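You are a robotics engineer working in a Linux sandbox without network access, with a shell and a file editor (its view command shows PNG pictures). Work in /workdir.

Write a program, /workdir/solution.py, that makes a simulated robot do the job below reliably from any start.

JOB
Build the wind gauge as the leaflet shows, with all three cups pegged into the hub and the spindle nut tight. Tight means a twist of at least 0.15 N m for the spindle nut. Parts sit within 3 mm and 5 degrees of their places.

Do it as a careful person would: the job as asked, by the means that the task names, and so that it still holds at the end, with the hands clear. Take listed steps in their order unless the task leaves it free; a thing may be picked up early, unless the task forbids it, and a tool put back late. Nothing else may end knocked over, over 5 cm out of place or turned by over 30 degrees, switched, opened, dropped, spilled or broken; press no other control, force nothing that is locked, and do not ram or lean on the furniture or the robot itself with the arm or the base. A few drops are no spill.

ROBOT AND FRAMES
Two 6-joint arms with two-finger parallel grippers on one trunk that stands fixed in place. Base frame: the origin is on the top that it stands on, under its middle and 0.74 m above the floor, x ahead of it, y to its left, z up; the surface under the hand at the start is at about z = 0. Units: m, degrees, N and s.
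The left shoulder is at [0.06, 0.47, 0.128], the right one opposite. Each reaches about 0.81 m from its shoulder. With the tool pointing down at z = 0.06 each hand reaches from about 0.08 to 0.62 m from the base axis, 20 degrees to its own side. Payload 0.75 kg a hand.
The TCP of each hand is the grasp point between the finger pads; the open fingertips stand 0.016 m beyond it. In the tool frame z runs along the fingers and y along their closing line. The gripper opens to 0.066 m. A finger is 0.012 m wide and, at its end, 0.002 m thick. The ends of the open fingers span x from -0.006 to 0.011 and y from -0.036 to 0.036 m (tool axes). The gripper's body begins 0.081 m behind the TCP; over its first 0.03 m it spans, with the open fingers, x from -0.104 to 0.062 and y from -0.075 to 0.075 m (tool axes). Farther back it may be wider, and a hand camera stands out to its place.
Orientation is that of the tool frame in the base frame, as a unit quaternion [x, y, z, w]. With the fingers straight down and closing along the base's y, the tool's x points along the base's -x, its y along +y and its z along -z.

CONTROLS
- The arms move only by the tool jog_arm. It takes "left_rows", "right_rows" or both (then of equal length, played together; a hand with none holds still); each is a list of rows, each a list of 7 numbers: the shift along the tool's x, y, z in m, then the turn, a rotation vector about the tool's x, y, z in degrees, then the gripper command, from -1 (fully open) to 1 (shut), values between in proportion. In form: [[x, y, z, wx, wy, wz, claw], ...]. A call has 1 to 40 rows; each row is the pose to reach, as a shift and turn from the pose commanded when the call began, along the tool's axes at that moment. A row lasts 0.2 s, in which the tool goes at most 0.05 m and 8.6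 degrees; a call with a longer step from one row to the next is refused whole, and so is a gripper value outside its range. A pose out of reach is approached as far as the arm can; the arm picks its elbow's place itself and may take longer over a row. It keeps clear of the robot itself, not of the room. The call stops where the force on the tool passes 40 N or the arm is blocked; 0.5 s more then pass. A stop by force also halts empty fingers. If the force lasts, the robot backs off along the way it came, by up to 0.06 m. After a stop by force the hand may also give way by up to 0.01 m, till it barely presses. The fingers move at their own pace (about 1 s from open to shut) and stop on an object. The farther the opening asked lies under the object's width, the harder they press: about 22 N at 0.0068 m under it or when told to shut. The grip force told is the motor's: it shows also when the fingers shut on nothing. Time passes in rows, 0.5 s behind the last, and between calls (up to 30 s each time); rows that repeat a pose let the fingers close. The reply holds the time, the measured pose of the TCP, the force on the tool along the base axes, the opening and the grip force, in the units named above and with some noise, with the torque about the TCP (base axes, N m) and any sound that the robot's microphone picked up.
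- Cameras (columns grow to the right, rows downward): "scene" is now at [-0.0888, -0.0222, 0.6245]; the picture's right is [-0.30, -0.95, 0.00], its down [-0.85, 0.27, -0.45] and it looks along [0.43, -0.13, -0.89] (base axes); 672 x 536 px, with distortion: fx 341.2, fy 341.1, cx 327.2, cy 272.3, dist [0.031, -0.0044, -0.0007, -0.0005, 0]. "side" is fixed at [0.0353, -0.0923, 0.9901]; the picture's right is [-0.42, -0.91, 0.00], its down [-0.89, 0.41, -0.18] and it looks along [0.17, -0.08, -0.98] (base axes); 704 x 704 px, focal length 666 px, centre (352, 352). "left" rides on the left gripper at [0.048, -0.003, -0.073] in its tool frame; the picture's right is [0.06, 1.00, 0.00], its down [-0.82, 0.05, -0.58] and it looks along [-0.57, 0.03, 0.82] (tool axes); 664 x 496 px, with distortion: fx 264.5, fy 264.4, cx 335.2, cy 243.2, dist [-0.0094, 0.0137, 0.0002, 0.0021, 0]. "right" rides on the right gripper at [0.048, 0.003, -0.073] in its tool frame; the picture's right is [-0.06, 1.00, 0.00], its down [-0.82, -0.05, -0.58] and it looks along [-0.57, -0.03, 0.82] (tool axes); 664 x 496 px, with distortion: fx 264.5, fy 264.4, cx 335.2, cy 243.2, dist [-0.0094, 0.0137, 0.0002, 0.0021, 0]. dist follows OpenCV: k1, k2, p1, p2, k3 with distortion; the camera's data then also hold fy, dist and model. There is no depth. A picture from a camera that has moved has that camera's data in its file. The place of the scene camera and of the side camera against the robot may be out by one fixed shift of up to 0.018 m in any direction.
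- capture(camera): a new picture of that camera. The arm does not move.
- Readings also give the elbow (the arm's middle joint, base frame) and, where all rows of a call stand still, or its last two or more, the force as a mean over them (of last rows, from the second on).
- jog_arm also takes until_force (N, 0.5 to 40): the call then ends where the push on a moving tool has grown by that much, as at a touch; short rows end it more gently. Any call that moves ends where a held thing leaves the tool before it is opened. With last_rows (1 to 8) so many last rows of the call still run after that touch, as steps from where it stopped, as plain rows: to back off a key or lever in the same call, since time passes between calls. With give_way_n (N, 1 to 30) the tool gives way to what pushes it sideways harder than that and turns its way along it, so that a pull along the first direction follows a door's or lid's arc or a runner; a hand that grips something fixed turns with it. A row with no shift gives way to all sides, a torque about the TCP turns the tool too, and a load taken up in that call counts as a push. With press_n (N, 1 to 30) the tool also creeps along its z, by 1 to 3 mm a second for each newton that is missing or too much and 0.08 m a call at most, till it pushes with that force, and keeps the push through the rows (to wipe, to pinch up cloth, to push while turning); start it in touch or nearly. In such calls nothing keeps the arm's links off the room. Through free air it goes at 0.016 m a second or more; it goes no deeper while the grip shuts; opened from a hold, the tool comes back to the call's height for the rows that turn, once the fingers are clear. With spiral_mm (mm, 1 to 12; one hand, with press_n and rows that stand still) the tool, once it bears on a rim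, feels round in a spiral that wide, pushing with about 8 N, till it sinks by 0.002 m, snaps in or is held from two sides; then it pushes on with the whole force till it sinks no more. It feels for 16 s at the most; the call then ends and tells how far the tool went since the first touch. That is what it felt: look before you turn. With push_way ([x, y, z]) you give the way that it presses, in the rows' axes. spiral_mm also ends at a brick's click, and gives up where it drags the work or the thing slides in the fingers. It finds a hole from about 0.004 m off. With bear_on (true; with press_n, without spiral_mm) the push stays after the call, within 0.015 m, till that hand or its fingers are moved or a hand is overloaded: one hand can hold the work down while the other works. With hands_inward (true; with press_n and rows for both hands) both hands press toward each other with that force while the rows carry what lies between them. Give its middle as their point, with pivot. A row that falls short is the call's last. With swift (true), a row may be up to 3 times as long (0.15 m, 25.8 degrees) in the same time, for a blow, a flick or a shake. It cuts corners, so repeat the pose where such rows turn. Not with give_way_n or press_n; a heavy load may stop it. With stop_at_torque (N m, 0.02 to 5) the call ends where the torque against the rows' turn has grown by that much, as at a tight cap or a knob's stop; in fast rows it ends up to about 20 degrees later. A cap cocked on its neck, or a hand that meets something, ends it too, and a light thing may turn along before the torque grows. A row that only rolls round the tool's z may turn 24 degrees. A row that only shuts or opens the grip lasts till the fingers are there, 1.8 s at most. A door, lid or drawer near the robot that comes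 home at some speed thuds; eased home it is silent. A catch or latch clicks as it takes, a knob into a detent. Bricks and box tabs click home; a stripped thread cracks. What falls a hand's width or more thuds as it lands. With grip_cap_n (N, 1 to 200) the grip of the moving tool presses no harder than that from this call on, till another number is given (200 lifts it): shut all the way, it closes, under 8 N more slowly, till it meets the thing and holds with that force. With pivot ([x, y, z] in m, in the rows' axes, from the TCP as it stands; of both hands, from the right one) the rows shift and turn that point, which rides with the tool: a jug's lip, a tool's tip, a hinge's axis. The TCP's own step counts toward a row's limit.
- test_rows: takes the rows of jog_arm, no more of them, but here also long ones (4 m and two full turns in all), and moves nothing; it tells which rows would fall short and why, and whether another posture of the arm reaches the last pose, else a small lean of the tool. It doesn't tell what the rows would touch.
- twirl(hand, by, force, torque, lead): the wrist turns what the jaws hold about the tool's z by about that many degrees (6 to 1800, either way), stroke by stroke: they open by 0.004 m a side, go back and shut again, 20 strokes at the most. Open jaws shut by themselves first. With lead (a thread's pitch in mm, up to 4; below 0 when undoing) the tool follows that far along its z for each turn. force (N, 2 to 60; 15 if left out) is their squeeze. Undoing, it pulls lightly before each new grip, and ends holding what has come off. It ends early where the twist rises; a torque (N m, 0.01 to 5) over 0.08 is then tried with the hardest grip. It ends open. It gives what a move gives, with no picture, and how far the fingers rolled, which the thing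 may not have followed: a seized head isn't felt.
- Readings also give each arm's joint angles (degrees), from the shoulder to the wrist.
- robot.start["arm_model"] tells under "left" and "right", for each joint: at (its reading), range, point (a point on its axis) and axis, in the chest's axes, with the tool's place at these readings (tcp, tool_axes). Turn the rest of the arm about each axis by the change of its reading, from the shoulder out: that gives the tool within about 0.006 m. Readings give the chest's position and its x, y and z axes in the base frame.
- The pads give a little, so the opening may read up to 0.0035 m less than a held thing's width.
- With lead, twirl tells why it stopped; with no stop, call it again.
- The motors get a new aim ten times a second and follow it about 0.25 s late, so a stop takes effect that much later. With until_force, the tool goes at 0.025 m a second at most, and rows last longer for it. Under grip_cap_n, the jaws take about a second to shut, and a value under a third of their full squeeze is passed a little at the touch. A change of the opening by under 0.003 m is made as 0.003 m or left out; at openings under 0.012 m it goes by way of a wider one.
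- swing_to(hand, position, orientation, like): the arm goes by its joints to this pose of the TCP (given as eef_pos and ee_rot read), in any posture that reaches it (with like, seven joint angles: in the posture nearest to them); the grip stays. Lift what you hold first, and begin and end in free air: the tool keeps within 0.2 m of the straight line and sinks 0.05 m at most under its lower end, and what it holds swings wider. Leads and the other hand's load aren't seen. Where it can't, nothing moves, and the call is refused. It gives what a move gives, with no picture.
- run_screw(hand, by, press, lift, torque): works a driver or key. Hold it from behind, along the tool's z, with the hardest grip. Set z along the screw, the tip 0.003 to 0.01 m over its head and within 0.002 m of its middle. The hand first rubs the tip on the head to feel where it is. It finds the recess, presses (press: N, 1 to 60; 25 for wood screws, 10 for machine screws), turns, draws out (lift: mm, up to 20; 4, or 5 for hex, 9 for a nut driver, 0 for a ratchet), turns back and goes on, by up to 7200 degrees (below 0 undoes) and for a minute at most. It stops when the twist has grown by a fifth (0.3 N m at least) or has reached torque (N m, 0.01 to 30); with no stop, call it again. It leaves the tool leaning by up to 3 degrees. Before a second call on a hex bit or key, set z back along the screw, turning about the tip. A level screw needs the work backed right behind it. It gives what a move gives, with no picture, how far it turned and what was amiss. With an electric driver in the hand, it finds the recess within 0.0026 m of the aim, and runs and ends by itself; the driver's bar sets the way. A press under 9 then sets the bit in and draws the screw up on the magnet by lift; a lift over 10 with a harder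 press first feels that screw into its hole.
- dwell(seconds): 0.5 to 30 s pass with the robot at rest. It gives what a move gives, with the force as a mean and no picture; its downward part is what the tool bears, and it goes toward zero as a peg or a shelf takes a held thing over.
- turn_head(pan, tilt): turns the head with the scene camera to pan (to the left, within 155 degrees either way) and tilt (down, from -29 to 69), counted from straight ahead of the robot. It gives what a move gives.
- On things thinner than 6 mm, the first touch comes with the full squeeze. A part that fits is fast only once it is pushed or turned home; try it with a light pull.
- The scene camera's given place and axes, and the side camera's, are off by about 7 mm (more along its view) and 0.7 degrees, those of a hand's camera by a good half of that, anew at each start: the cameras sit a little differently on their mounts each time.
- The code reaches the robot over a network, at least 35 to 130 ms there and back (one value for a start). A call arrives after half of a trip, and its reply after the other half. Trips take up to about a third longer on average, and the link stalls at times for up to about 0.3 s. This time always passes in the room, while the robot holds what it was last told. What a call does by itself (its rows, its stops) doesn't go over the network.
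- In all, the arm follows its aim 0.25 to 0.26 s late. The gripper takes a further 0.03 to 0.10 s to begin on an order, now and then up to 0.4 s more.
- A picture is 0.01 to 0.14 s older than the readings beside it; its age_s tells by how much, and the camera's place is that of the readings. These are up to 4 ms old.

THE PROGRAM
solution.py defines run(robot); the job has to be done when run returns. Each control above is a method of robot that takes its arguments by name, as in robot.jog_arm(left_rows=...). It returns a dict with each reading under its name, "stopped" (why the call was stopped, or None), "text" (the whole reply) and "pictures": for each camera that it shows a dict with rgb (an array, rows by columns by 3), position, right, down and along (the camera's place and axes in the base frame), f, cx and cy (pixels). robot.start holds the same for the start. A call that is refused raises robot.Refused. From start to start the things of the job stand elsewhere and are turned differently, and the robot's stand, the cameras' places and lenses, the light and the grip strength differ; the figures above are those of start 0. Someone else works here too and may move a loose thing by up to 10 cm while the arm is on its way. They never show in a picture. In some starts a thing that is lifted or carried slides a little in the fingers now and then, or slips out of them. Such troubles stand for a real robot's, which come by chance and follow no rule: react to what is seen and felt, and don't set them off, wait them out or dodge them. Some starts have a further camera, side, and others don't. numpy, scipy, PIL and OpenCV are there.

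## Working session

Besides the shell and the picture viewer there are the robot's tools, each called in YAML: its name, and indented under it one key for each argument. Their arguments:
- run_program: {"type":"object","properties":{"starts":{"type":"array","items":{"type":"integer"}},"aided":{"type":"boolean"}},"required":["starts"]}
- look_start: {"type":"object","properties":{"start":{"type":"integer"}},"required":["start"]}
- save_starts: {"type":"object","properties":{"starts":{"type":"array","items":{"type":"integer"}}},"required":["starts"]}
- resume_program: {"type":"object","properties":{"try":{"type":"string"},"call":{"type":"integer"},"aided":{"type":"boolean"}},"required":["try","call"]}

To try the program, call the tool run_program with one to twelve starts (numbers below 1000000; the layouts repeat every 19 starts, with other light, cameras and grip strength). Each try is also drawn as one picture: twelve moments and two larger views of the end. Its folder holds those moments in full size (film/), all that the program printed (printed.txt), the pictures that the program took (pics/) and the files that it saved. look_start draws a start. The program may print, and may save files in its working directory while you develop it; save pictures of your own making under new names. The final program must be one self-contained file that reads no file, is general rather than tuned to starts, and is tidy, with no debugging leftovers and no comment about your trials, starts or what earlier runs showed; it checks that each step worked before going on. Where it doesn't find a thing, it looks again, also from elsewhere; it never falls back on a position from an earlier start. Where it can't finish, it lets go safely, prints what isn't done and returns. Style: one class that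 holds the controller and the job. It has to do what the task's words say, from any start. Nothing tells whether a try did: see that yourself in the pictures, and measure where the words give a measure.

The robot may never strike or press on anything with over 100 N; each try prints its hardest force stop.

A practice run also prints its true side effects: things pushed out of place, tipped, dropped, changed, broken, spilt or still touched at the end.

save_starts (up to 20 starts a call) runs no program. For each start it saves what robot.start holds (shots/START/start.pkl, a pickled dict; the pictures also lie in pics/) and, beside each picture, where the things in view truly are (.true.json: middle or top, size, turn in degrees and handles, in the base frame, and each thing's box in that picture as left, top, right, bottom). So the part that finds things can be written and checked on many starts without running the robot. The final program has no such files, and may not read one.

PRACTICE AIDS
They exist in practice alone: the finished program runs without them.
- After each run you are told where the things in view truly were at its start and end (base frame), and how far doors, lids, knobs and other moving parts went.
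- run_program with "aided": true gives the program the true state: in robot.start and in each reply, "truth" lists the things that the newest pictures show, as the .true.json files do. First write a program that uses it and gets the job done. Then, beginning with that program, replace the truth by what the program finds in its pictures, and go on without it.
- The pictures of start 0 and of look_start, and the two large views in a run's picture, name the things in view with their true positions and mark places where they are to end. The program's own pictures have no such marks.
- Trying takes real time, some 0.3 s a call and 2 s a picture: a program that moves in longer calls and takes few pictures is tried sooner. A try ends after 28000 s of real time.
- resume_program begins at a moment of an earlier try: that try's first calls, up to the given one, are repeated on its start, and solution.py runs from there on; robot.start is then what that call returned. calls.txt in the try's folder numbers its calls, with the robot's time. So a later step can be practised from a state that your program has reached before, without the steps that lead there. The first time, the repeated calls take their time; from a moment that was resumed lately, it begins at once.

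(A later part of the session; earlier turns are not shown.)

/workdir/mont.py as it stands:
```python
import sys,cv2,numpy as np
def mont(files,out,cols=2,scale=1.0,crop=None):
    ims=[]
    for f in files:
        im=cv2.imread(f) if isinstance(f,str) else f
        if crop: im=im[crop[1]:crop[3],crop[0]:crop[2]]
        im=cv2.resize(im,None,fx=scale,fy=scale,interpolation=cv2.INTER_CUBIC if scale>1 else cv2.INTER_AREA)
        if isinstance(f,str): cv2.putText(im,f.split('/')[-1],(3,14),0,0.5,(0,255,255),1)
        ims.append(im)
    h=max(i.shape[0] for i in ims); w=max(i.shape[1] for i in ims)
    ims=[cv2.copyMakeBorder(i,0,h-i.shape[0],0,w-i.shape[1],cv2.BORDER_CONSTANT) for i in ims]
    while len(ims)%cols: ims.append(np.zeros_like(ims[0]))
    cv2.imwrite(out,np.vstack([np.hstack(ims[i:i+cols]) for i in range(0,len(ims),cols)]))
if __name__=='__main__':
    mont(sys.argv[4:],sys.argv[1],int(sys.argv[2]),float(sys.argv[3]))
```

View /workdir/v/a.png

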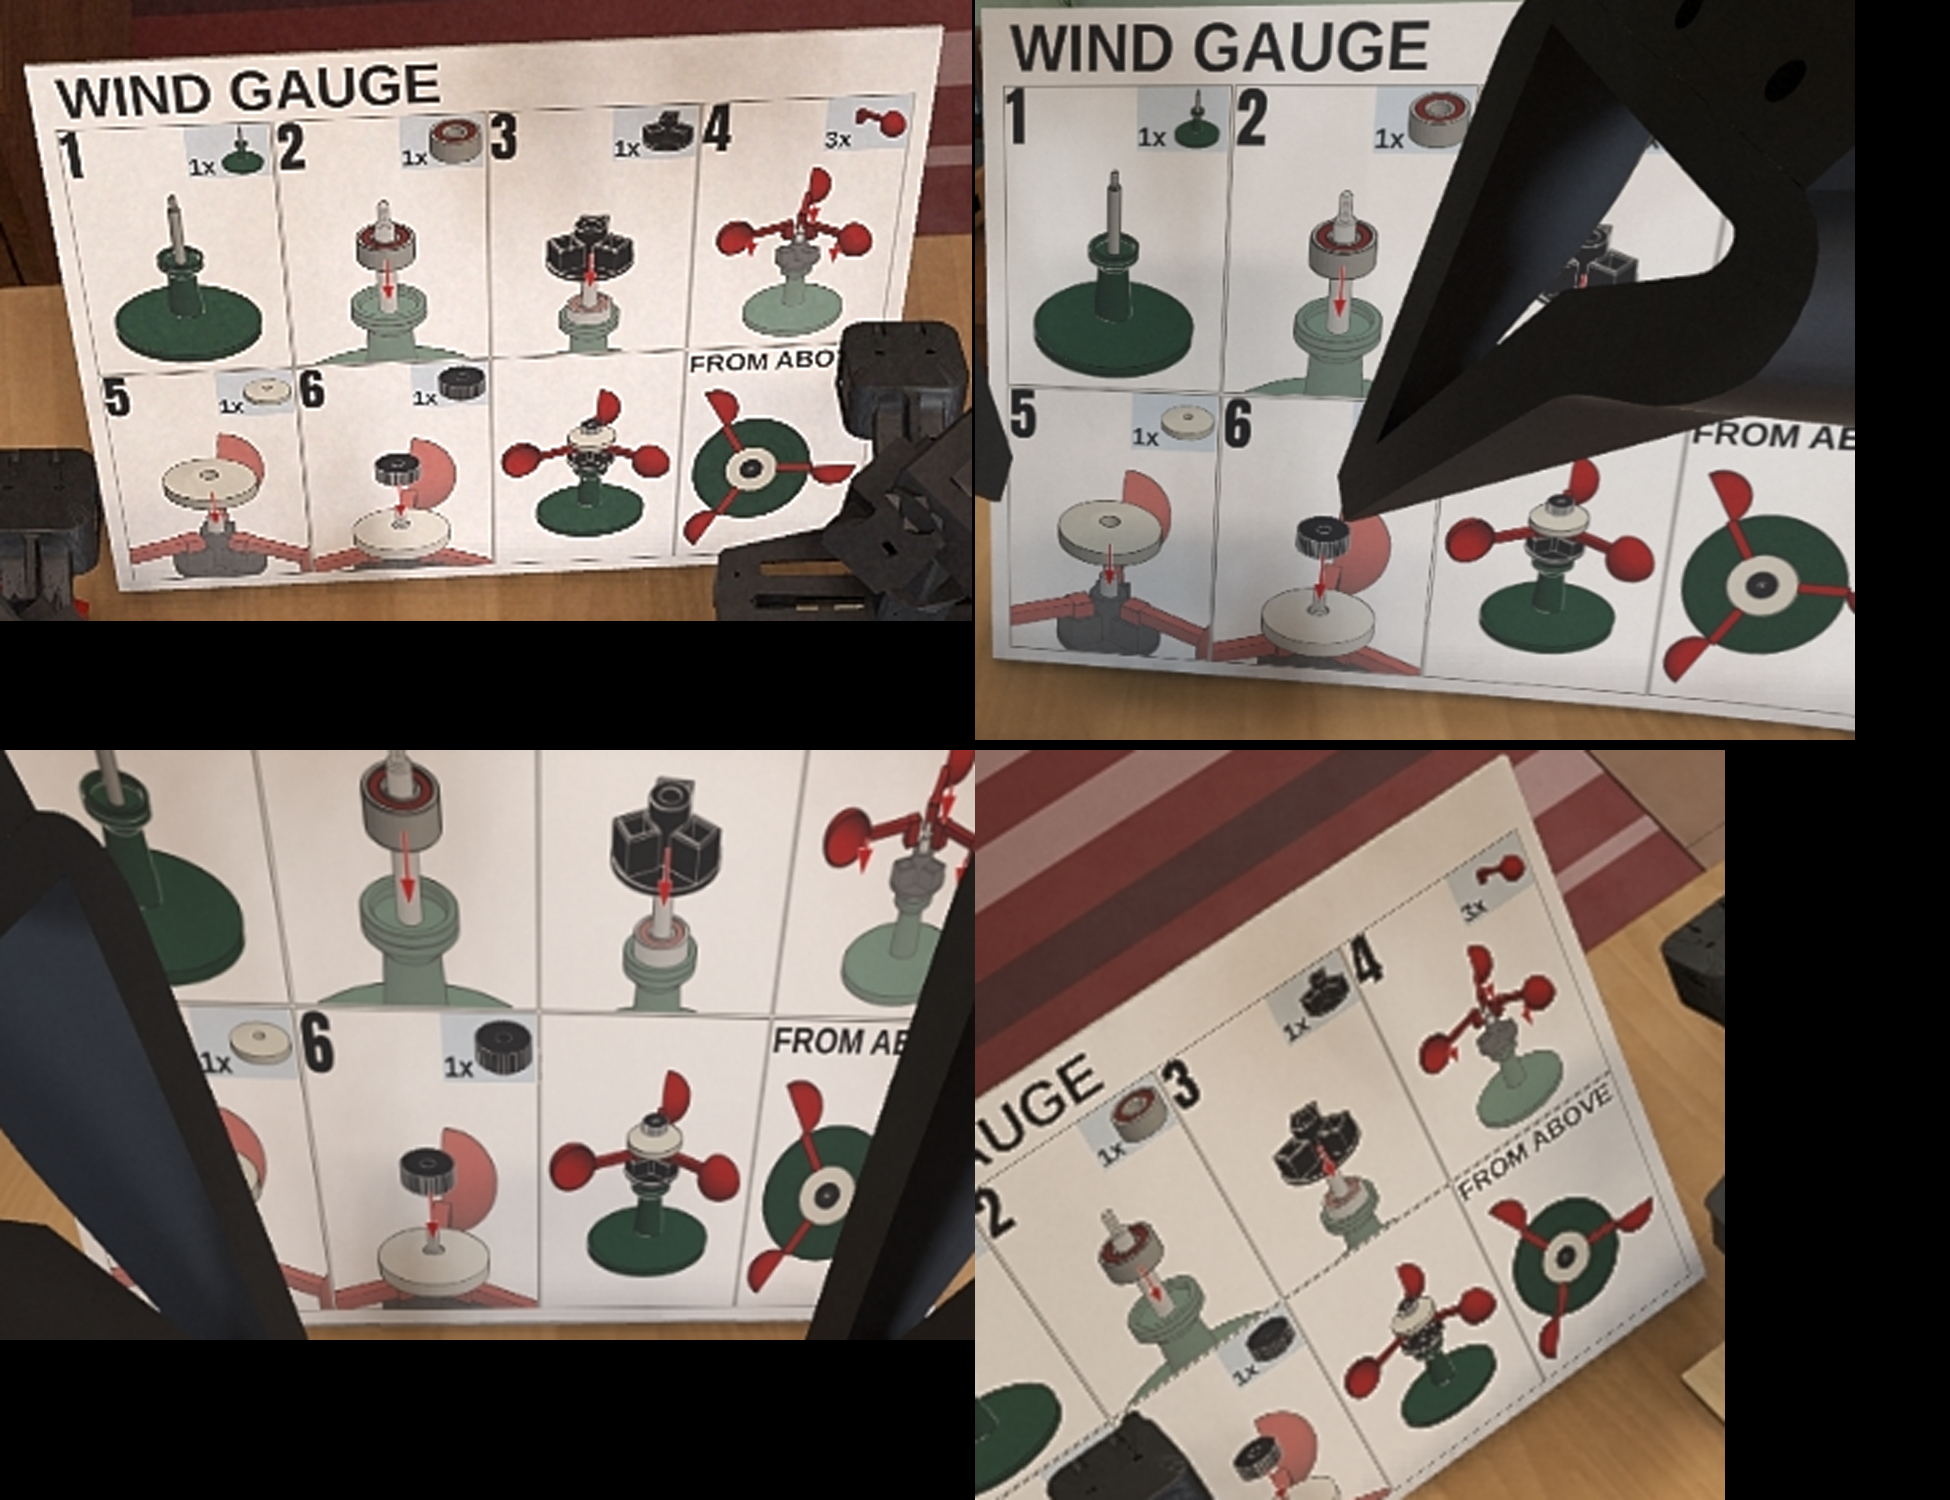

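View /workdir/v/b.png

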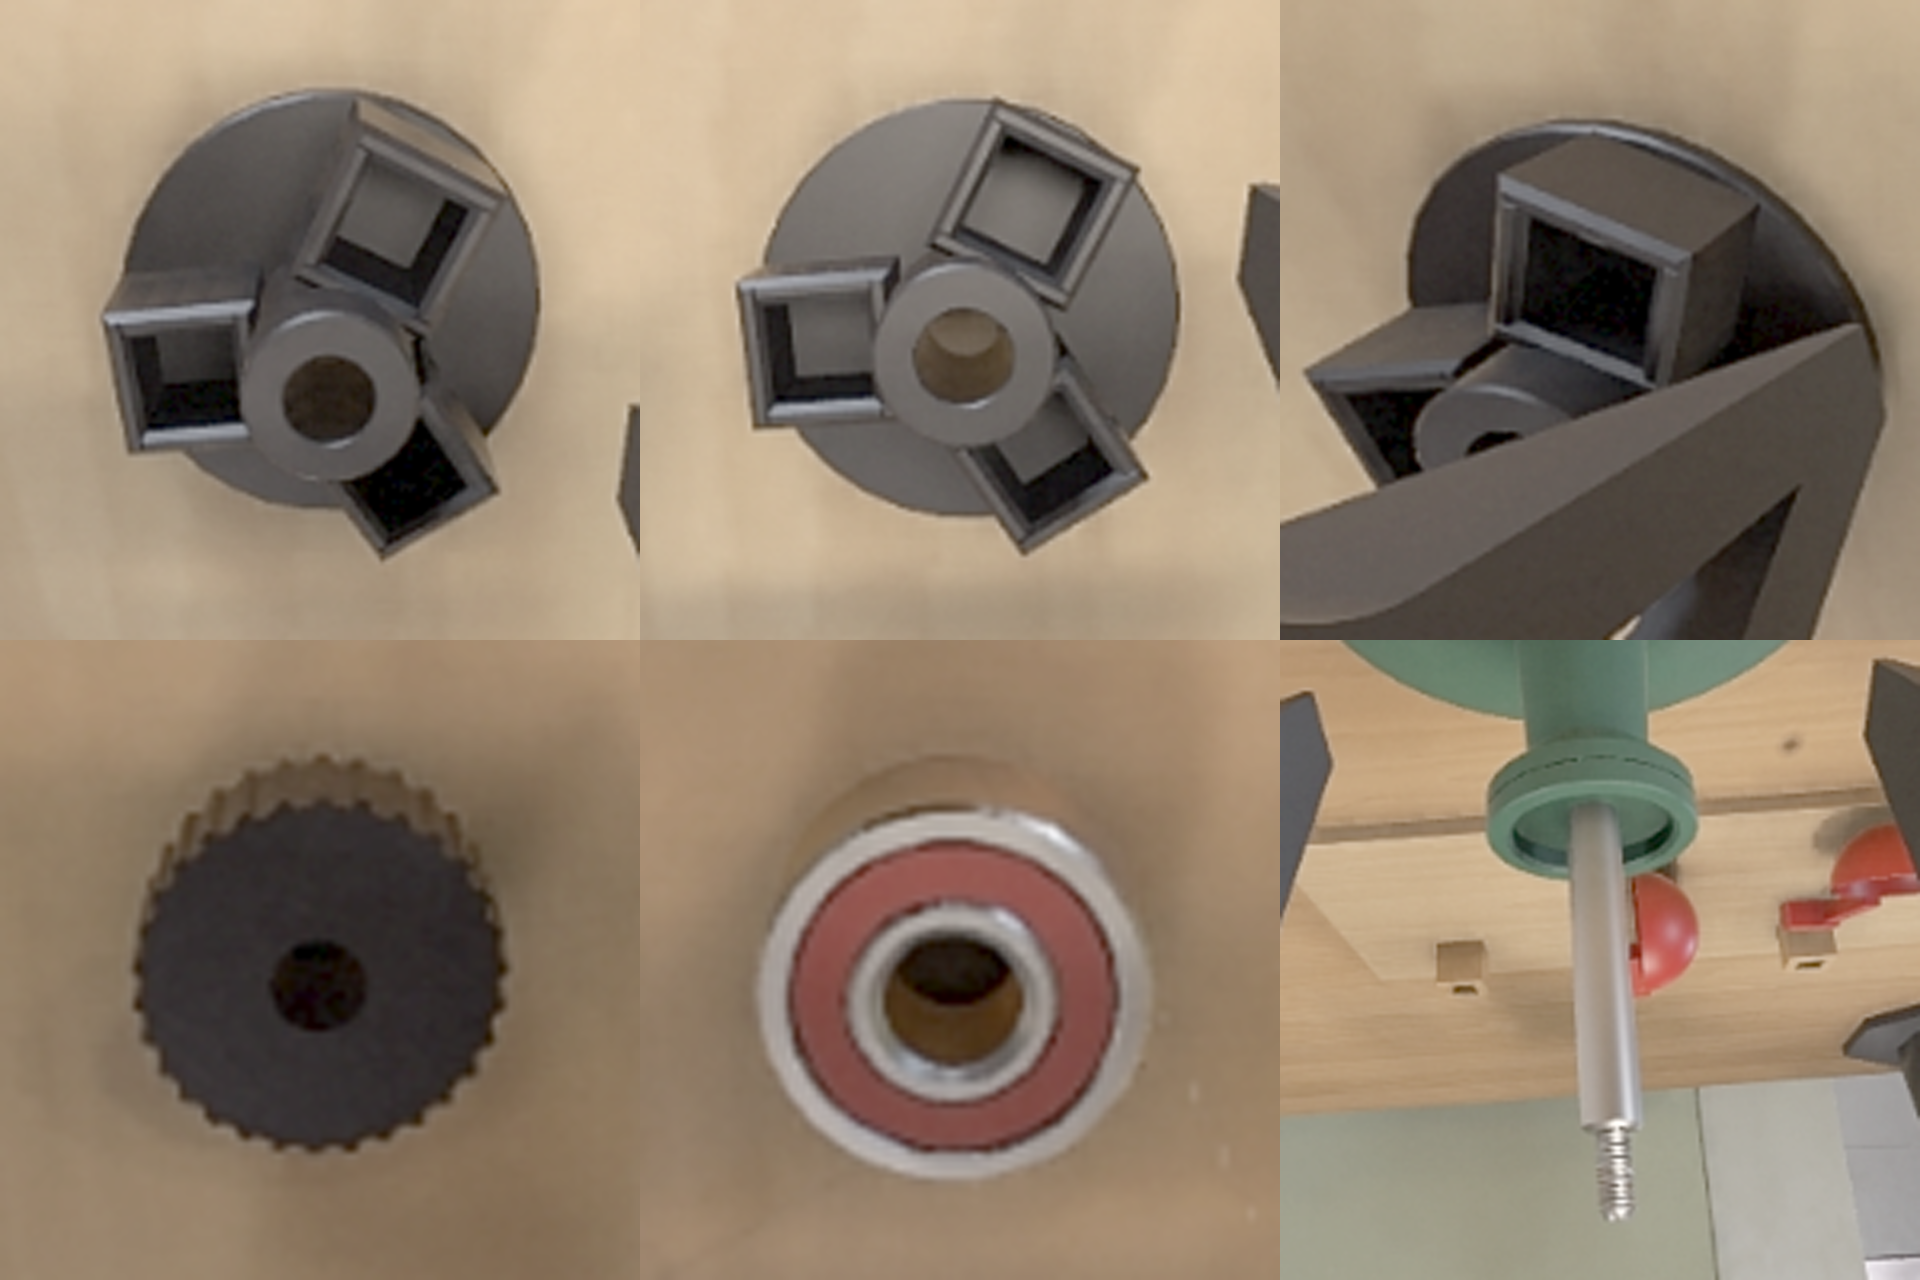

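```bash
cd /workdir
cat > kin.py <<'EOF'
import numpy as np
from scipy.spatial.transform import Rotation as Rot
def rv(v): return Rot.from_rotvec(v).as_matrix()
def fk_model(m,q,dq=None):
    T=np.eye(4)
    for i in range(7):
        a=np.array(m['axis'][i],float)
        if not a.any(): continue
        a/=np.linalg.norm(a)
        R=rv(a*np.radians(q[i]-m['at'][i])); p=np.array(m['point'][i])
        A=np.eye(4);A[:3,:3]=R;A[:3,3]=p-R@p
        T=T@A
    M=np.eye(4);M[:3,:3]=np.array(m['tool_axes']).T;M[:3,3]=m['tcp']
    T=T@M; T[2,3]+=0.128
    return T
if __name__=='__main__':
    import pickle
    s=pickle.load(open('shots/0/start.pkl','rb'))
    log=pickle.load(open('runs/003_start0/log.pkl','rb'))
    np.set_printoptions(precision=2,suppress=True)
    for tag,r in log:
        if tag=='cap':
            h=list(r['pictures'])[0]; p=r['pictures'][h]
            R=Rot.from_quat(last[h+'_ee_rot']).as_matrix()
            C=np.array([p['right'],p['down'],p['along']]).T
            print('    cam in tool',1000*R.T@(p['position']-np.array(last[h+'_eef_pos'])),np.degrees(Rot.from_matrix(R.T@C).as_rotvec()))
            continue
        last=r
        h='left' if 'left' in tag or tag=='jog' else 'right'
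        T=fk_model(s['arm_model'][h],r[h+'_joint angles'])
        R=Rot.from_quat(r[h+'_ee_rot']).as_matrix()
        print(tag,r[h+'_eef_pos'],1000*(T[:3,3]-r[h+'_eef_pos']),np.degrees(Rot.from_matrix(R.T@T[:3,:3]).as_rotvec()),r[h+'_joint angles'])
EOF
python3 kin.py
```

```text
jog [0.2869, 0.0025, 0.2319] [-0.07 -0.25  0.28] [ 0.11 -0.02  0.04] [64.1, 47.4, 0.0, 13.8, 0.1, 120.0, 63.6]
swing left [0.45, 0.04, 0.22] [0.4505, 0.042, 0.208] [ 0.01 -0.25  0.03] [0.06 0.   0.09] [52.9, 50.8, 0.0, 14.4, -15.9, 103.9, 47.9]
    cam in tool [ 47.42  -2.42 -72.92] [-28.2  -26.54  83.65]
    cam in tool [ 47.3   -2.42 -72.98] [-28.22 -26.64  83.67]
    cam in tool [ 47.33  -2.42 -72.89] [-28.22 -26.67  83.68]
swing left [0.32, 0.15, 0.2] [0.3192, 0.148, 0.188] [ 0.34 -0.19  0.39] [ 0.07 -0.08 -0.13] [51.2, 12.1, 0.0, 81.9, -0.1, 87.9, 50.6]
swing left [0.318, 0.162, 0.09] [0.316, 0.1614, 0.0883] [-0.22 -0.03 -0.3 ] [-0.1   0.05  0.08] [50.4, 13.5, 0.0, 99.7, -0.1, 67.6, 50.2]
    cam in tool [ 47.83  -2.47 -72.44] [-28.17 -26.37  83.57]
swing left [0.318, 0.162, 0.09] [0.3164, 0.1621, 0.0863] [-0.07  0.16  0.26] [-0.04 -0.01 -0.03] [50.2, 13.5, 0.0, 100.0, 0.0, 67.2, 139.7]
    cam in tool [ 47.16  -3.29 -72.39] [-28.14 -26.49  83.51]
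swing left [0.318, 0.162, 0.09] [0.3163, 0.1622, 0.0858] [-0.04  0.19 -0.42] [0.02 0.08 0.08] [50.2, 13.6, 0.0, 100.1, 0.0, 67.1, -39.6]
    cam in tool [ 48.03  -2.55 -72.57] [-28.06 -26.35  83.67]
swing left [0.231, 0.132, 0.08] [0.2311, 0.1337, 0.0698] [-0.16  0.11 -0.09] [ 0.04 -0.04 -0.05] [63.0, 11.5, 0.0, 106.5, 0.1, 63.7, -27.2]
    cam in tool [ 48.36  -3.07 -72.66] [-28.15 -26.41  83.46]
swing left [0.231, 0.132, 0.08] [0.2311, 0.1351, 0.0702] [-0.13  0.1   0.11] [ 0.03  0.03 -0.04] [63.0, 11.2, 0.0, 106.8, -0.1, 63.6, 62.7]
    cam in tool [ 47.71  -2.5  -72.41] [-28.16 -26.39  83.43]
swing left [0.3, 0.3, 0.2] [0.3008, 0.2976, 0.1938] [0.2  0.12 0.21] [ 0.    0.04 -0.01] [35.7, -10.7, 0.0, 108.4, -0.2, 83.4, 35.8]
swing right [0.312, -0.266, 0.08] [0.3123, -0.2673, 0.0791] [ 0.25 -0.    0.05] [-0.06 -0.03 -0.  ] [38.7, 0.9, 0.0, 118.7, 0.1, 60.8, 38.6]
    cam in tool [ 46.94   3.51 -72.43] [-26.93 -28.48  90.11]
swing right [0.312, -0.266, 0.07] [0.3069, -0.2686, 0.0651] [0.44 0.16 0.28] [ 0.09 -0.09  0.01] [32.8, 12.2, 0.0, 109.2, 10.5, 76.8, 28.7]
    cam in tool [ 46.7    4.27 -73.32] [-26.89 -28.58  90.16]
swing right [0.309, -0.184, 0.06] [0.3054, -0.1889, 0.0525] [ 0.24 -0.23  0.24] [-0.05  0.02 -0.01] [48.6, 12.4, 0.0, 108.9, 0.5, 60.4, 48.4]
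    cam in tool [ 46.37   3.89 -72.89] [-27.03 -28.43  90.08]
swing right [0.162, -0.112, 0.06] [0.1622, -0.1145, 0.0504] [0.24 0.42 0.29] [-0.05 -0.14 -0.09] [74.0, 12.1, 0.0, 109.8, -0.1, 59.7, 73.8]
    cam in tool [ 46.77   3.95 -72.77] [-27.03 -28.63  90.09]
swing right [0.23, -0.413, 0.06] [0.2285, -0.4124, 0.0581] [ 0.14 -0.14 -0.13] [0.03 0.1  0.05] [19.0, -24.0, 0.0, 148.2, -0.2, 56.5, 19.0]
    cam in tool [ 46.67   3.96 -72.55] [-26.85 -28.49  90.15]
swing right [0.3, -0.2, 0.22] [0.2991, -0.2032, 0.2129] [-0.04  0.01 -0.38] [ 0.03 -0.01 -0.06] [48.2, 0.6, 0.0, 92.3, -0.1, 88.3, 48.1]
swing right [0.337, -0.05, 0.2] [0.3373, -0.0529, 0.1904] [0.06 0.27 0.02] [ 0.01  0.04 -0.04] [56.4, 31.7, 0.0, 51.0, 0.0, 98.7, 56.2]
    cam in tool [ 46.77   4.03 -72.74] [-26.85 -28.56  90.1 ]
swing right [0.3, -0.13, 0.16] [0.298, -0.1286, 0.1475] [-0.16  0.21  0.01] [-0.   -0.06 -0.13] [55.2, 13.7, 0.0, 87.5, -0.1, 80.8, -34.8]
    cam in tool [ 46.68   1.32 -72.73] [-26.93 -28.54  89.98]
swing right [0.337, -0.11, 0.13] [0.3349, -0.1102, 0.1167] [-0.18  0.4  -0.25] [-0.03 -0.05 -0.03] [43.5, 10.0, 0.0, 103.8, 28.0, 50.3, -61.6]
    cam in tool [ 47.09   2.01 -72.04] [-26.95 -28.56  90.11]
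```

```bash
cd /workdir; cat > t1.py <<'EOF'
import pickle,numpy as np,cv2
np.set_printoptions(precision=3,suppress=True,linewidth=200)
for s in range(19):
    st=pickle.load(open(f'shots/{s}/start.pkl','rb'))
    out=f'{s:2d} '
    for c in ['scene','left','right']:
        p=st['pictures'][c]; im=p['rgb'].astype(float)+1
        a=np.log(im[...,0]/im[...,1]); b=np.log(im[...,1]/im[...,2])
        m=(a>0.1)&(a<0.6)&(b>0.25)&(b<1.0)&(im[...,1]>60)
        out+=f"| {c[:2]} {p['rgb'].shape[1]}x{p['rgb'].shape[0]} f{p['f']:.0f} wood {np.median(im[m],0).astype(int)} "
        if c=='left': out+=f"k{np.array(p.get('dist',[0]*5))[:2]} {p.get('model')}"
    for h in ['right']:
        from scipy.spatial.transform import Rotation as Rot
        p=st['pictures'][h];R=Rot.from_quat(st[h+'_ee_rot']).as_matrix();C=np.array([p['right'],p['down'],p['along']]).T
        out+=str((1000*R.T@(p['position']-np.array(st[h+'_eef_pos']))).round(0))+str((R.T@C)[:,2].round(2))
    print(out,st['pictures']['scene']['position'].round(2))
EOF
python3 t1.py
```

```text
 0 | sc 672x536 f341 wood [138 109  74] | le 664x496 f264 wood [148 115  79] k[-0.009  0.014] radial| ri 664x496 f264 wood [169 128  86] [ 47.   4. -72.][-0.58 -0.03  0.82] [-0.09 -0.02  0.62]
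 1 | sc 672x536 f328 wood [152 114  75] | le 664x496 f264 wood [178 134  87] k[-0.009  0.014] radial| ri 664x496 f264 wood [156 116  74] [ 49.   2. -73.][-0.58 -0.03  0.82] [-0.08 -0.01  0.63]
 2 | sc 672x536 f338 wood [176 129  84] | le 664x496 f264 wood [131  95  61] k[-0.009  0.014] radial| ri 664x496 f264 wood [183 130  83] [ 48.   2. -72.][-0.57 -0.04  0.82] [-0.08 -0.02  0.63]
 3 | sc 672x536 f320 wood [151 119  79] | le 664x496 f264 wood [140 106  71] k[-0.009  0.014] radial| ri 664x496 f264 wood [156 117  74] [ 47.   3. -73.][-0.57 -0.04  0.82] [-0.08 -0.02  0.63]
 4 | sc 672x536 f286 wood [164 121  74] | le 664x496 f264 wood [187 138  83] k[-0.009  0.014] radial| ri 664x496 f264 wood [180 133  81] [ 48.   4. -73.][-0.57 -0.03  0.82] [-0.09 -0.01  0.62]
 5 | sc 672x536 f270 wood [172 124  82] | le 664x496 f264 wood [161 110  67] k[-0.009  0.014] radial| ri 664x496 f264 wood [166 121  76] [ 47.   2. -73.][-0.57 -0.03  0.82] [-0.1  -0.01  0.62]
 6 | sc 672x536 f267 wood [155 115  73] | le 664x496 f264 wood [167 122  75] k[-0.009  0.014] radial| ri 664x496 f264 wood [123  87  53] [ 47.   2. -72.][-0.57 -0.04  0.82] [-0.08 -0.01  0.63]
 7 | sc 672x536 f287 wood [179 130  79] | le 664x496 f264 wood [175 124  76] k[-0.009  0.014] radial| ri 664x496 f264 wood [216 157  95] [ 49.   3. -73.][-0.57 -0.03  0.82] [-0.08 -0.02  0.63]
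 8 | sc 672x536 f252 wood [195 152 108] | le 664x496 f264 wood [204 157 108] k[-0.009  0.014] radial| ri 664x496 f264 wood [194 149 102] [ 48.   2. -73.][-0.57 -0.04  0.82] [-0.08 -0.03  0.63]
 9 | sc 672x536 f250 wood [198 151  98] | le 664x496 f264 wood [201 152  95] k[-0.009  0.014] radial| ri 664x496 f264 wood [198 150  96] [ 47.   4. -73.][-0.57 -0.04  0.82] [-0.07 -0.01  0.64]
10 | sc 672x536 f288 wood [163 125  84] | le 664x496 f264 wood [170 128  85] k[-0.009  0.014] radial| ri 664x496 f264 wood [166 120  80] [ 48.   2. -73.][-0.57 -0.03  0.82] [-0.07 -0.01  0.64]
11 | sc 672x536 f353 wood [123  98  68] | le 664x496 f264 wood [143 111  75] k[-0.009  0.014] radial| ri 664x496 f264 wood [176 138  94] [ 47.   4. -73.][-0.57 -0.04  0.82] [-0.09 -0.01  0.62]
12 | sc 672x536 f254 wood [162 118  74] | le 664x496 f264 wood [158 116  75] k[-0.009  0.014] radial| ri 664x496 f264 wood [205 155  99] [ 48.   4. -73.][-0.57 -0.03  0.82] [-0.07  0.01  0.64]
13 | sc 672x536 f288 wood [185 134  84] | le 664x496 f264 wood [133 101  64] k[-0.009  0.014] radial| ri 664x496 f264 wood [176 130  83] [ 48.   2. -73.][-0.57 -0.03  0.82] [-0.08 -0.03  0.64]
14 | sc 672x536 f290 wood [201 155 104] | le 664x496 f264 wood [163 124  81] k[-0.009  0.014] radial| ri 664x496 f264 wood [183 137  89] [ 48.   2. -73.][-0.58 -0.04  0.82] [-0.07 -0.01  0.64]
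15 | sc 672x536 f309 wood [145 110  75] | le 664x496 f264 wood [146 105  69] k[-0.009  0.014] radial| ri 664x496 f264 wood [164 115  74] [ 48.   2. -72.][-0.58 -0.03  0.82] [-0.09 -0.01  0.62]
16 | sc 672x536 f326 wood [168 118  76] | le 664x496 f264 wood [167 121  75] k[-0.009  0.014] radial| ri 664x496 f264 wood [163 117  76] [ 47.   4. -73.][-0.58 -0.03  0.82] [-0.09 -0.01  0.62]
17 | sc 672x536 f312 wood [160 119  79] | le 664x496 f264 wood [163 119  77] k[-0.009  0.014] radial| ri 664x496 f264 wood [180 136  87] [ 47.   3. -73.][-0.57 -0.03  0.82] [-0.09 -0.01  0.62]
18 | sc 672x536 f261 wood [201 148  96] | le 664x496 f264 wood [170 123  78] k[-0.009  0.014] radial| ri 664x496 f264 wood [173 131  86] [ 48.   4. -73.][-0.58 -0.03  0.82] [-0.09 -0.01  0.62]
```

```bash
cd /workdir; cat > t1.py <<'EOF'
import pickle,numpy as np
from kin import *
np.set_printoptions(precision=4,suppress=True,linewidth=200)
for s in [0,5]:
  st=pickle.load(open(f'shots/{s}/start.pkl','rb'))
  for h in ['left','right']:
    m=st['arm_model'][h]
    T=np.eye(4)
    print(h)
    for i in range(7):
        a=np.array(m['axis'][i],float)
        if not a.any(): continue
        p=np.array(m['point'][i])
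        print(i,T[:3,:3]@a,T[:3,:3]@p+T[:3,3],m['range'][i])
        a/=np.linalg.norm(a)
        R=rv(a*np.radians(-m['at'][i]))
        A=np.eye(4);A[:3,:3]=R;A[:3,3]=p-R@p
        T=T@A
    print(fk_model(m,np.zeros(7))[:3])
EOF
python3 t1.py | head -24;  python3 -c "
import pickle
for s in range(19):
    st=pickle.load(open(f'/workdir/shots/{s}/start.pkl','rb')); print(st['chest position'],st['arm_model']['left']['point'][1],st['arm_model']['right']['point'][1],st['left_eef_pos'],st['right_eef_pos'],st['head pan, tilt'])"
```

```text
left
0 [ 0.  0. -1.] [ 0.06   0.47  -0.048] [-175.0, 175.0]
1 [0. 1. 0.] [0.06 0.47 0.  ] [-104.0, 70.0]
3 [ 0.  1. -0.] [0.1195 0.4701 0.3   ] [2.0, 178.0]
4 [ 0.      0.0001 -1.    ] [0.1195 0.47   0.5001] [-175.0, 175.0]
5 [-0.  1.  0.] [0.1195 0.47   0.6   ] [-105.0, 126.0]
6 [ 0.0001  0.0001 -1.    ] [0.1195 0.47   0.7047] [-175.0, 175.0]
[[ 1.      0.0008 -0.0009  0.1194]
 [-0.0008  1.     -0.0001  0.47  ]
 [ 0.0009  0.0001  1.      0.9277]]
right
0 [0. 0. 1.] [ 0.06  -0.47  -0.048] [-175.0, 175.0]
1 [0.0001 1.     0.    ] [ 0.06 -0.47  0.  ] [-104.0, 70.0]
3 [ 0.0001  1.     -0.    ] [ 0.1196 -0.47    0.3   ] [2.0, 178.0]
4 [-0.0001  0.      1.    ] [ 0.1195 -0.47    0.5   ] [-175.0, 175.0]
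5 [ 0.  1. -0.] [ 0.1195 -0.47    0.6   ] [-105.0, 126.0]
6 [-0.0002  0.      1.    ] [ 0.1195 -0.4701  0.7047] [-175.0, 175.0]
[[ 1.     -0.0007 -0.001   0.1195]
 [ 0.0008  1.      0.     -0.47  ]
 [ 0.001  -0.      1.      0.9278]]
left
0 [ 0.  0. -1.] [ 0.06   0.47  -0.048] [-175.0, 175.0]
1 [0. 1. 0.] [0.06 0.47 0.  ] [-104.0, 70.0]
3 [0. 1. 0.] [0.1196 0.47   0.3001] [2.0, 178.0]
[-0.0002, 0.0, 0.1279] [0.06, 0.47, 0.0] [0.06, -0.47, 0.0] [0.2876, 0.0009, 0.2191] [0.3903, -0.4427, 0.2986] [-17.3, 63.3]
[0.0, 0.0, 0.128] [0.06, 0.47, 0.0] [0.06, -0.47, 0.0] [0.3439, 0.0782, 0.2195] [0.3764, -0.2363, 0.2217] [-8.4, 58.6]
[0.0002, -0.0, 0.1279] [0.06, 0.47, 0.0] [0.06, -0.47, 0.0] [0.3943, 0.4688, 0.2015] [0.267, -0.3223, 0.3491] [-11.4, 58.4]
[0.0001, -0.0, 0.1281] [0.06, 0.47, 0.0] [0.06, -0.47, 0.0] [0.3336, 0.1138, 0.2201] [0.3001, -0.1857, 0.2532] [-16.0, 60.3]
[-0.0002, -0.0001, 0.128] [0.06, 0.47, 0.0] [0.06, -0.47, 0.0] [0.3947, 0.4684, 0.2016] [0.2977, -0.2947, 0.3201] [-4.6, 63.1]
[0.0001, -0.0001, 0.1278] [0.06, 0.47, 0.0] [0.06, -0.47, 0.0] [0.3576, 0.2162, 0.2212] [0.3339, -0.1086, 0.2201] [-6.1, 68.8]
[0.0001, 0.0001, 0.1282] [0.06, 0.47, 0.0] [0.06, -0.47, 0.0] [0.3469, 0.0648, 0.2196] [0.3171, -0.2734, 0.2954] [-5.8, 60.9]
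[0.0, 0.0001, 0.128] [0.06, 0.47, 0.0] [0.06, -0.47, 0.0] [0.3948, 0.4681, 0.2022] [0.2984, -0.3743, 0.3267] [-17.3, 60.3]
[-0.0002, 0.0001, 0.128] [0.06, 0.47, 0.0] [0.06, -0.47, 0.0] [0.2868, 0.009, 0.2192] [0.3607, -0.4707, 0.3068] [-18.4, 59.2]
[-0.0002, -0.0002, 0.1279] [0.06, 0.47, 0.0] [0.06, -0.47, 0.0] [0.2868, -0.0054, 0.2192] [0.3375, -0.3628, 0.2625] [-7.4, 54.4]
[-0.0, -0.0001, 0.128] [0.06, 0.47, 0.0] [0.06, -0.47, 0.0] [0.3277, 0.1312, 0.2208] [0.3562, -0.2173, 0.2215] [-4.9, 53.7]
[-0.0002, -0.0, 0.1281] [0.06, 0.47, 0.0] [0.06, -0.47, 0.0] [0.3946, 0.4707, 0.2016] [0.3323, -0.473, 0.3091] [-7.6, 67.1]
[0.0, 0.0001, 0.1279] [0.06, 0.47, 0.0] [0.06, -0.47, 0.0] [0.344, 0.076, 0.2193] [0.3635, -0.2048, 0.2213] [3.2, 52.1]
[0.0001, 0.0001, 0.1279] [0.06, 0.47, 0.0] [0.06, -0.47, 0.0] [0.3501, 0.0417, 0.219] [0.2879, -0.2063, 0.2869] [-17.3, 53.9]
[0.0001, 0.0002, 0.128] [0.06, 0.47, 0.0] [0.06, -0.47, 0.0] [0.2846, 0.0498, 0.2722] [0.3465, -0.3165, 0.303] [-3.7, 55.3]
[-0.0001, -0.0, 0.1281] [0.06, 0.47, 0.0] [0.06, -0.47, 0.0] [0.2816, 0.0636, 0.265] [0.3637, -0.2038, 0.2216] [-10.7, 63.5]
[0.0001, 0.0001, 0.1281] [0.06, 0.47, 0.0] [0.06, -0.47, 0.0] [0.3469, 0.0623, 0.2196] [0.3432, -0.2383, 0.2511] [-10.5, 63.9]
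[-0.0, 0.0001, 0.1278] [0.06, 0.47, 0.0] [0.06, -0.47, 0.0] [0.3453, 0.0706, 0.2192] [0.3853, -0.3539, 0.2458] [-6.9, 65.6]
[-0.0, -0.0, 0.1279] [0.06, 0.47, 0.0] [0.06, -0.47, 0.0] [0.3495, 0.0431, 0.2186] [0.3509, -0.227, 0.2222] [-7.5, 63.4]
```

```bash
cd /workdir; cat > geo.py <<'EOF'
import numpy as np, cv2
from scipy.spatial import ConvexHull
from scipy.spatial.transform import Rotation

X, Y, Z = np.eye(3)
SIDE = {'left': -1, 'right': 1}
UPPER, FORE, HAND = np.array([0.0595, 0, 0.3]), 0.3, 0.1997
LIMITS = np.radians([[-175, 175], [-104, 70], [2, 178], [-175, 175], [-105, 126], [-175, 175]])

def unit(v):
    v = np.asarray(v, float)
    return v / np.maximum(np.linalg.norm(v, axis=-1, keepdims=True), 1e-12)

def turn(vec):
    return cv2.Rodrigues(np.asarray(vec, float))[0]

def about(axis, deg):
    return turn(np.asarray(axis, float) * np.radians(deg))

def rotvec(R):
    return Rotation.from_matrix(R[:3, :3]).as_rotvec()

def pose(R=None, p=(0, 0, 0)):
    T = np.eye(4)
    if R is not None:
        T[:3, :3] = R
    T[:3, 3] = p
    return T

def inv(T):
    return pose(T[:3, :3].T, -T[:3, :3].T @ T[:3, 3])

def apply(T, P):
    return np.asarray(P, float) @ T[:3, :3].T + T[:3, 3]

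def down(yaw=0, pitch=0):
    return about(Z, yaw) @ about(Y, pitch) @ np.diag([-1., 1, -1])

def shoulder(hand):
    return np.array([0.06, -0.47 * SIDE[hand], 0.128])

def links(hand, q):
    """Frames after each of the six joints, and the tool's."""
    T = pose(turn(Z * q[0]), shoulder(hand))
    out = [T]
    for axis, a, step in ((Y, q[1], 0 * Z), (Y, q[2], UPPER), (Z, q[3], 0 * Z), (Y, q[4], FORE * Z), (Z, q[5], 0 * Z)):
        T = T @ pose(turn(axis * a), step)
        out.append(T)
    return out + [T @ pose(None, HAND * Z)]

def postures(hand, T):
    w = T[:3, 3] - HAND * T[:3, 2] - shoulder(hand)
    a, d = np.linalg.norm(UPPER), np.linalg.norm(w)
    if d > a + FORE - 1e-4 or d < 0.1:
        return []
    bend = np.arccos((d * d - a * a - FORE ** 2) / (2 * a * FORE))
    off = np.arctan2(UPPER[0], UPPER[2])
    q0 = np.arctan2(w[1], w[0])
    q1 = np.arctan2(np.hypot(w[0], w[1]), w[2]) - np.arctan2(FORE * np.sin(bend), a + FORE * np.cos(bend)) - off
    q2 = bend + off
    W = (turn(Z * q0) @ turn(Y * (q1 + q2))).T @ T[:3, :3]
    out = []
    for s in (1, -1):
        q = np.array([q0, q1, q2, np.arctan2(s * W[1, 2], s * W[0, 2]), s * np.arccos(np.clip(W[2, 2], -1, 1)), np.arctan2(s * W[2, 1], -s * W[2, 0])])
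        if np.all(q > LIMITS[:, 0]) and np.all(q < LIMITS[:, 1]):
            out.append(q)
    return out

def to_canon(hand, angles):
    s = SIDE[hand]
    return np.radians(np.array(angles)[[0, 1, 3, 4, 5, 6]] * [s, 1, 1, s, 1, s])

def from_canon(hand, q):
    s = SIDE[hand]
    return [float(v) for v in np.insert(np.degrees(q) * [s, 1, 1, s, 1, s], 2, 0)]
EOF
cat geo.py > solution.py; cat >> solution.py <<'EOF'
import pickle
def level(heading, roll):
    z = about(Z, heading) @ X
    y = Z * roll
    return np.column_stack([np.cross(y, z), y, z])

def run(robot):
    log = []
    foot = [t for t in robot.start['truth'] if t['name'] == 'wind gauge foot']
    F = np.array(foot[0]['centre']) * [1, 1, 0] if foot else np.array([0.287, -0.05, 0])
    def go(h, p, R, cap=True):
        T = pose(R, F + p)
        qs = postures(h, T)
        if not qs:
            print('no ik', h, p); return
        q = min(qs, key=lambda q: abs(q[3]))
        try:
            r = robot.swing_to(hand=h, position=list(map(float, T[:3, 3])), orientation=list(Rotation.from_matrix(R).as_quat()), like=from_canon(h, q))
        except robot.Refused as e:
            print('refused', h, p, e); return
        if r['stopped']: print(r['stopped'])
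        if cap:
            r = robot.dwell(seconds=0.8)
            c = robot.capture(camera=h)
            log.append((h, T, r, c))
            print(h, p, np.degrees(q).round(), (1000 * (np.array(r[h + '_eef_pos']) - T[:3, 3])).round(1))
    go('left', np.array([0.3, 0.45, 0.25]) - F, down(), False)
    h = 'right'
    go(h, [0, -0.1, 0.24], down(), False)
    for yaw in [0, 45, 90, 135, 180, 90, 0, -45]:
        go(h, [0, 0, 0.2], down(yaw))
    go(h, [-0.1, -0.1, 0.2], down(45))
    go(h, [-0.12, 0, 0.1], down(0))
    go(h, [-0.15, 0.08, 0.1], down(-30))
    go(h, [-0.1, -0.15, 0.1], down(50))
    go(h, [0.0, -0.2, 0.1], down(90))
    go(h, [-0.1, -0.3, 0.1], down(70))
    go(h, [0.1, -0.2, 0.12], down(120))
    go(h, [0.0, -0.1, 0.2], down(90, 20))
    go(h, [0.0, -0.07, 0.14], down(90, -30))
    go(h, [0.0, -0.1, 0.15], level(55, 1))
    go(h, [0.0, -0.05, 0.14], level(55, 1))
    go(h, [0.0, -0.1, 0.2], level(55, 1), False)
    go(h, [-0.1, -0.05, 0.2], level(55, -1), False)
    go(h, [-0.06, 0.0, 0.14], level(55, -1))
    go(h, [-0.1, -0.1, 0.22], down(55))
    go(h, np.array([0.3, -0.45, 0.25]) - F, down(), False)
    h = 'left'
    go(h, [0, 0.2, 0.2], down(-90))
    go(h, [0, 0.2, 0.1], down(-90))
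    go(h, [0.1, 0.2, 0.1], down(-120))
    go(h, [-0.1, 0.3, 0.1], down(-70))
    go(h, [-0.15, 0.15, 0.1], down(-45))
    go(h, [-0.17, 0.1, 0.1], down(0))
    go(h, [-0.05, 0.12, 0.15], down(-60, -10))
    go(h, [-0.02, 0.04, 0.17], down(-60, -30))
    go(h, [-0.02, 0.04, 0.17], down(120, 30))
    go(h, [-0.05, 0.1, 0.2], down(-60, -45))
    go(h, [0.0, 0.1, 0.16], level(-60, -1))
    go(h, [0.04, 0.03, 0.14], level(-60, -1))
    go(h, [0.0, 0.12, 0.2], level(-60, -1), False)
    go(h, [-0.1, 0.1, 0.2], level(-60, 1))
    go(h, [-0.05, -0.02, 0.14], level(-60, 1))
    go(h, [-0.1, 0.15, 0.22], down(-60))
    pickle.dump(log, open('log.pkl', 'wb'))
EOF
python3 - <<'EOF'
import sys; sys.path.insert(0,'/workdir')
from geo import *
import pickle
st=pickle.load(open('/workdir/shots/0/start.pkl','rb'))
for h in SIDE:
    q=to_canon(h,st[h+'_joint angles']); T=links(h,q)[-1]; print(T[:3,3],st[h+'_eef_pos'],np.degrees(q),[np.degrees(x).round(1) for x in postures(h,T)])
EOF
```

```text
[0.28738517 0.00098421 0.21892112] [0.2876, 0.0009, 0.2191] [-6.41e+01  4.27e+01  2.57e+01 -1.00e-01  1.13e+02 -6.36e+01] [array([-6.41e+01,  4.27e+01,  2.57e+01, -1.00e-01,  1.13e+02, -6.36e+01])]
[ 0.3905316  -0.44258372  0.2986011 ] [0.3903, -0.4427, 0.2986] [ 4.800e+00 -3.100e+00  8.010e+01 -1.000e-01  1.041e+02  4.700e+00] [array([ 4.800e+00, -3.100e+00,  8.010e+01, -1.000e-01,  1.041e+02,
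        4.700e+00])]
```

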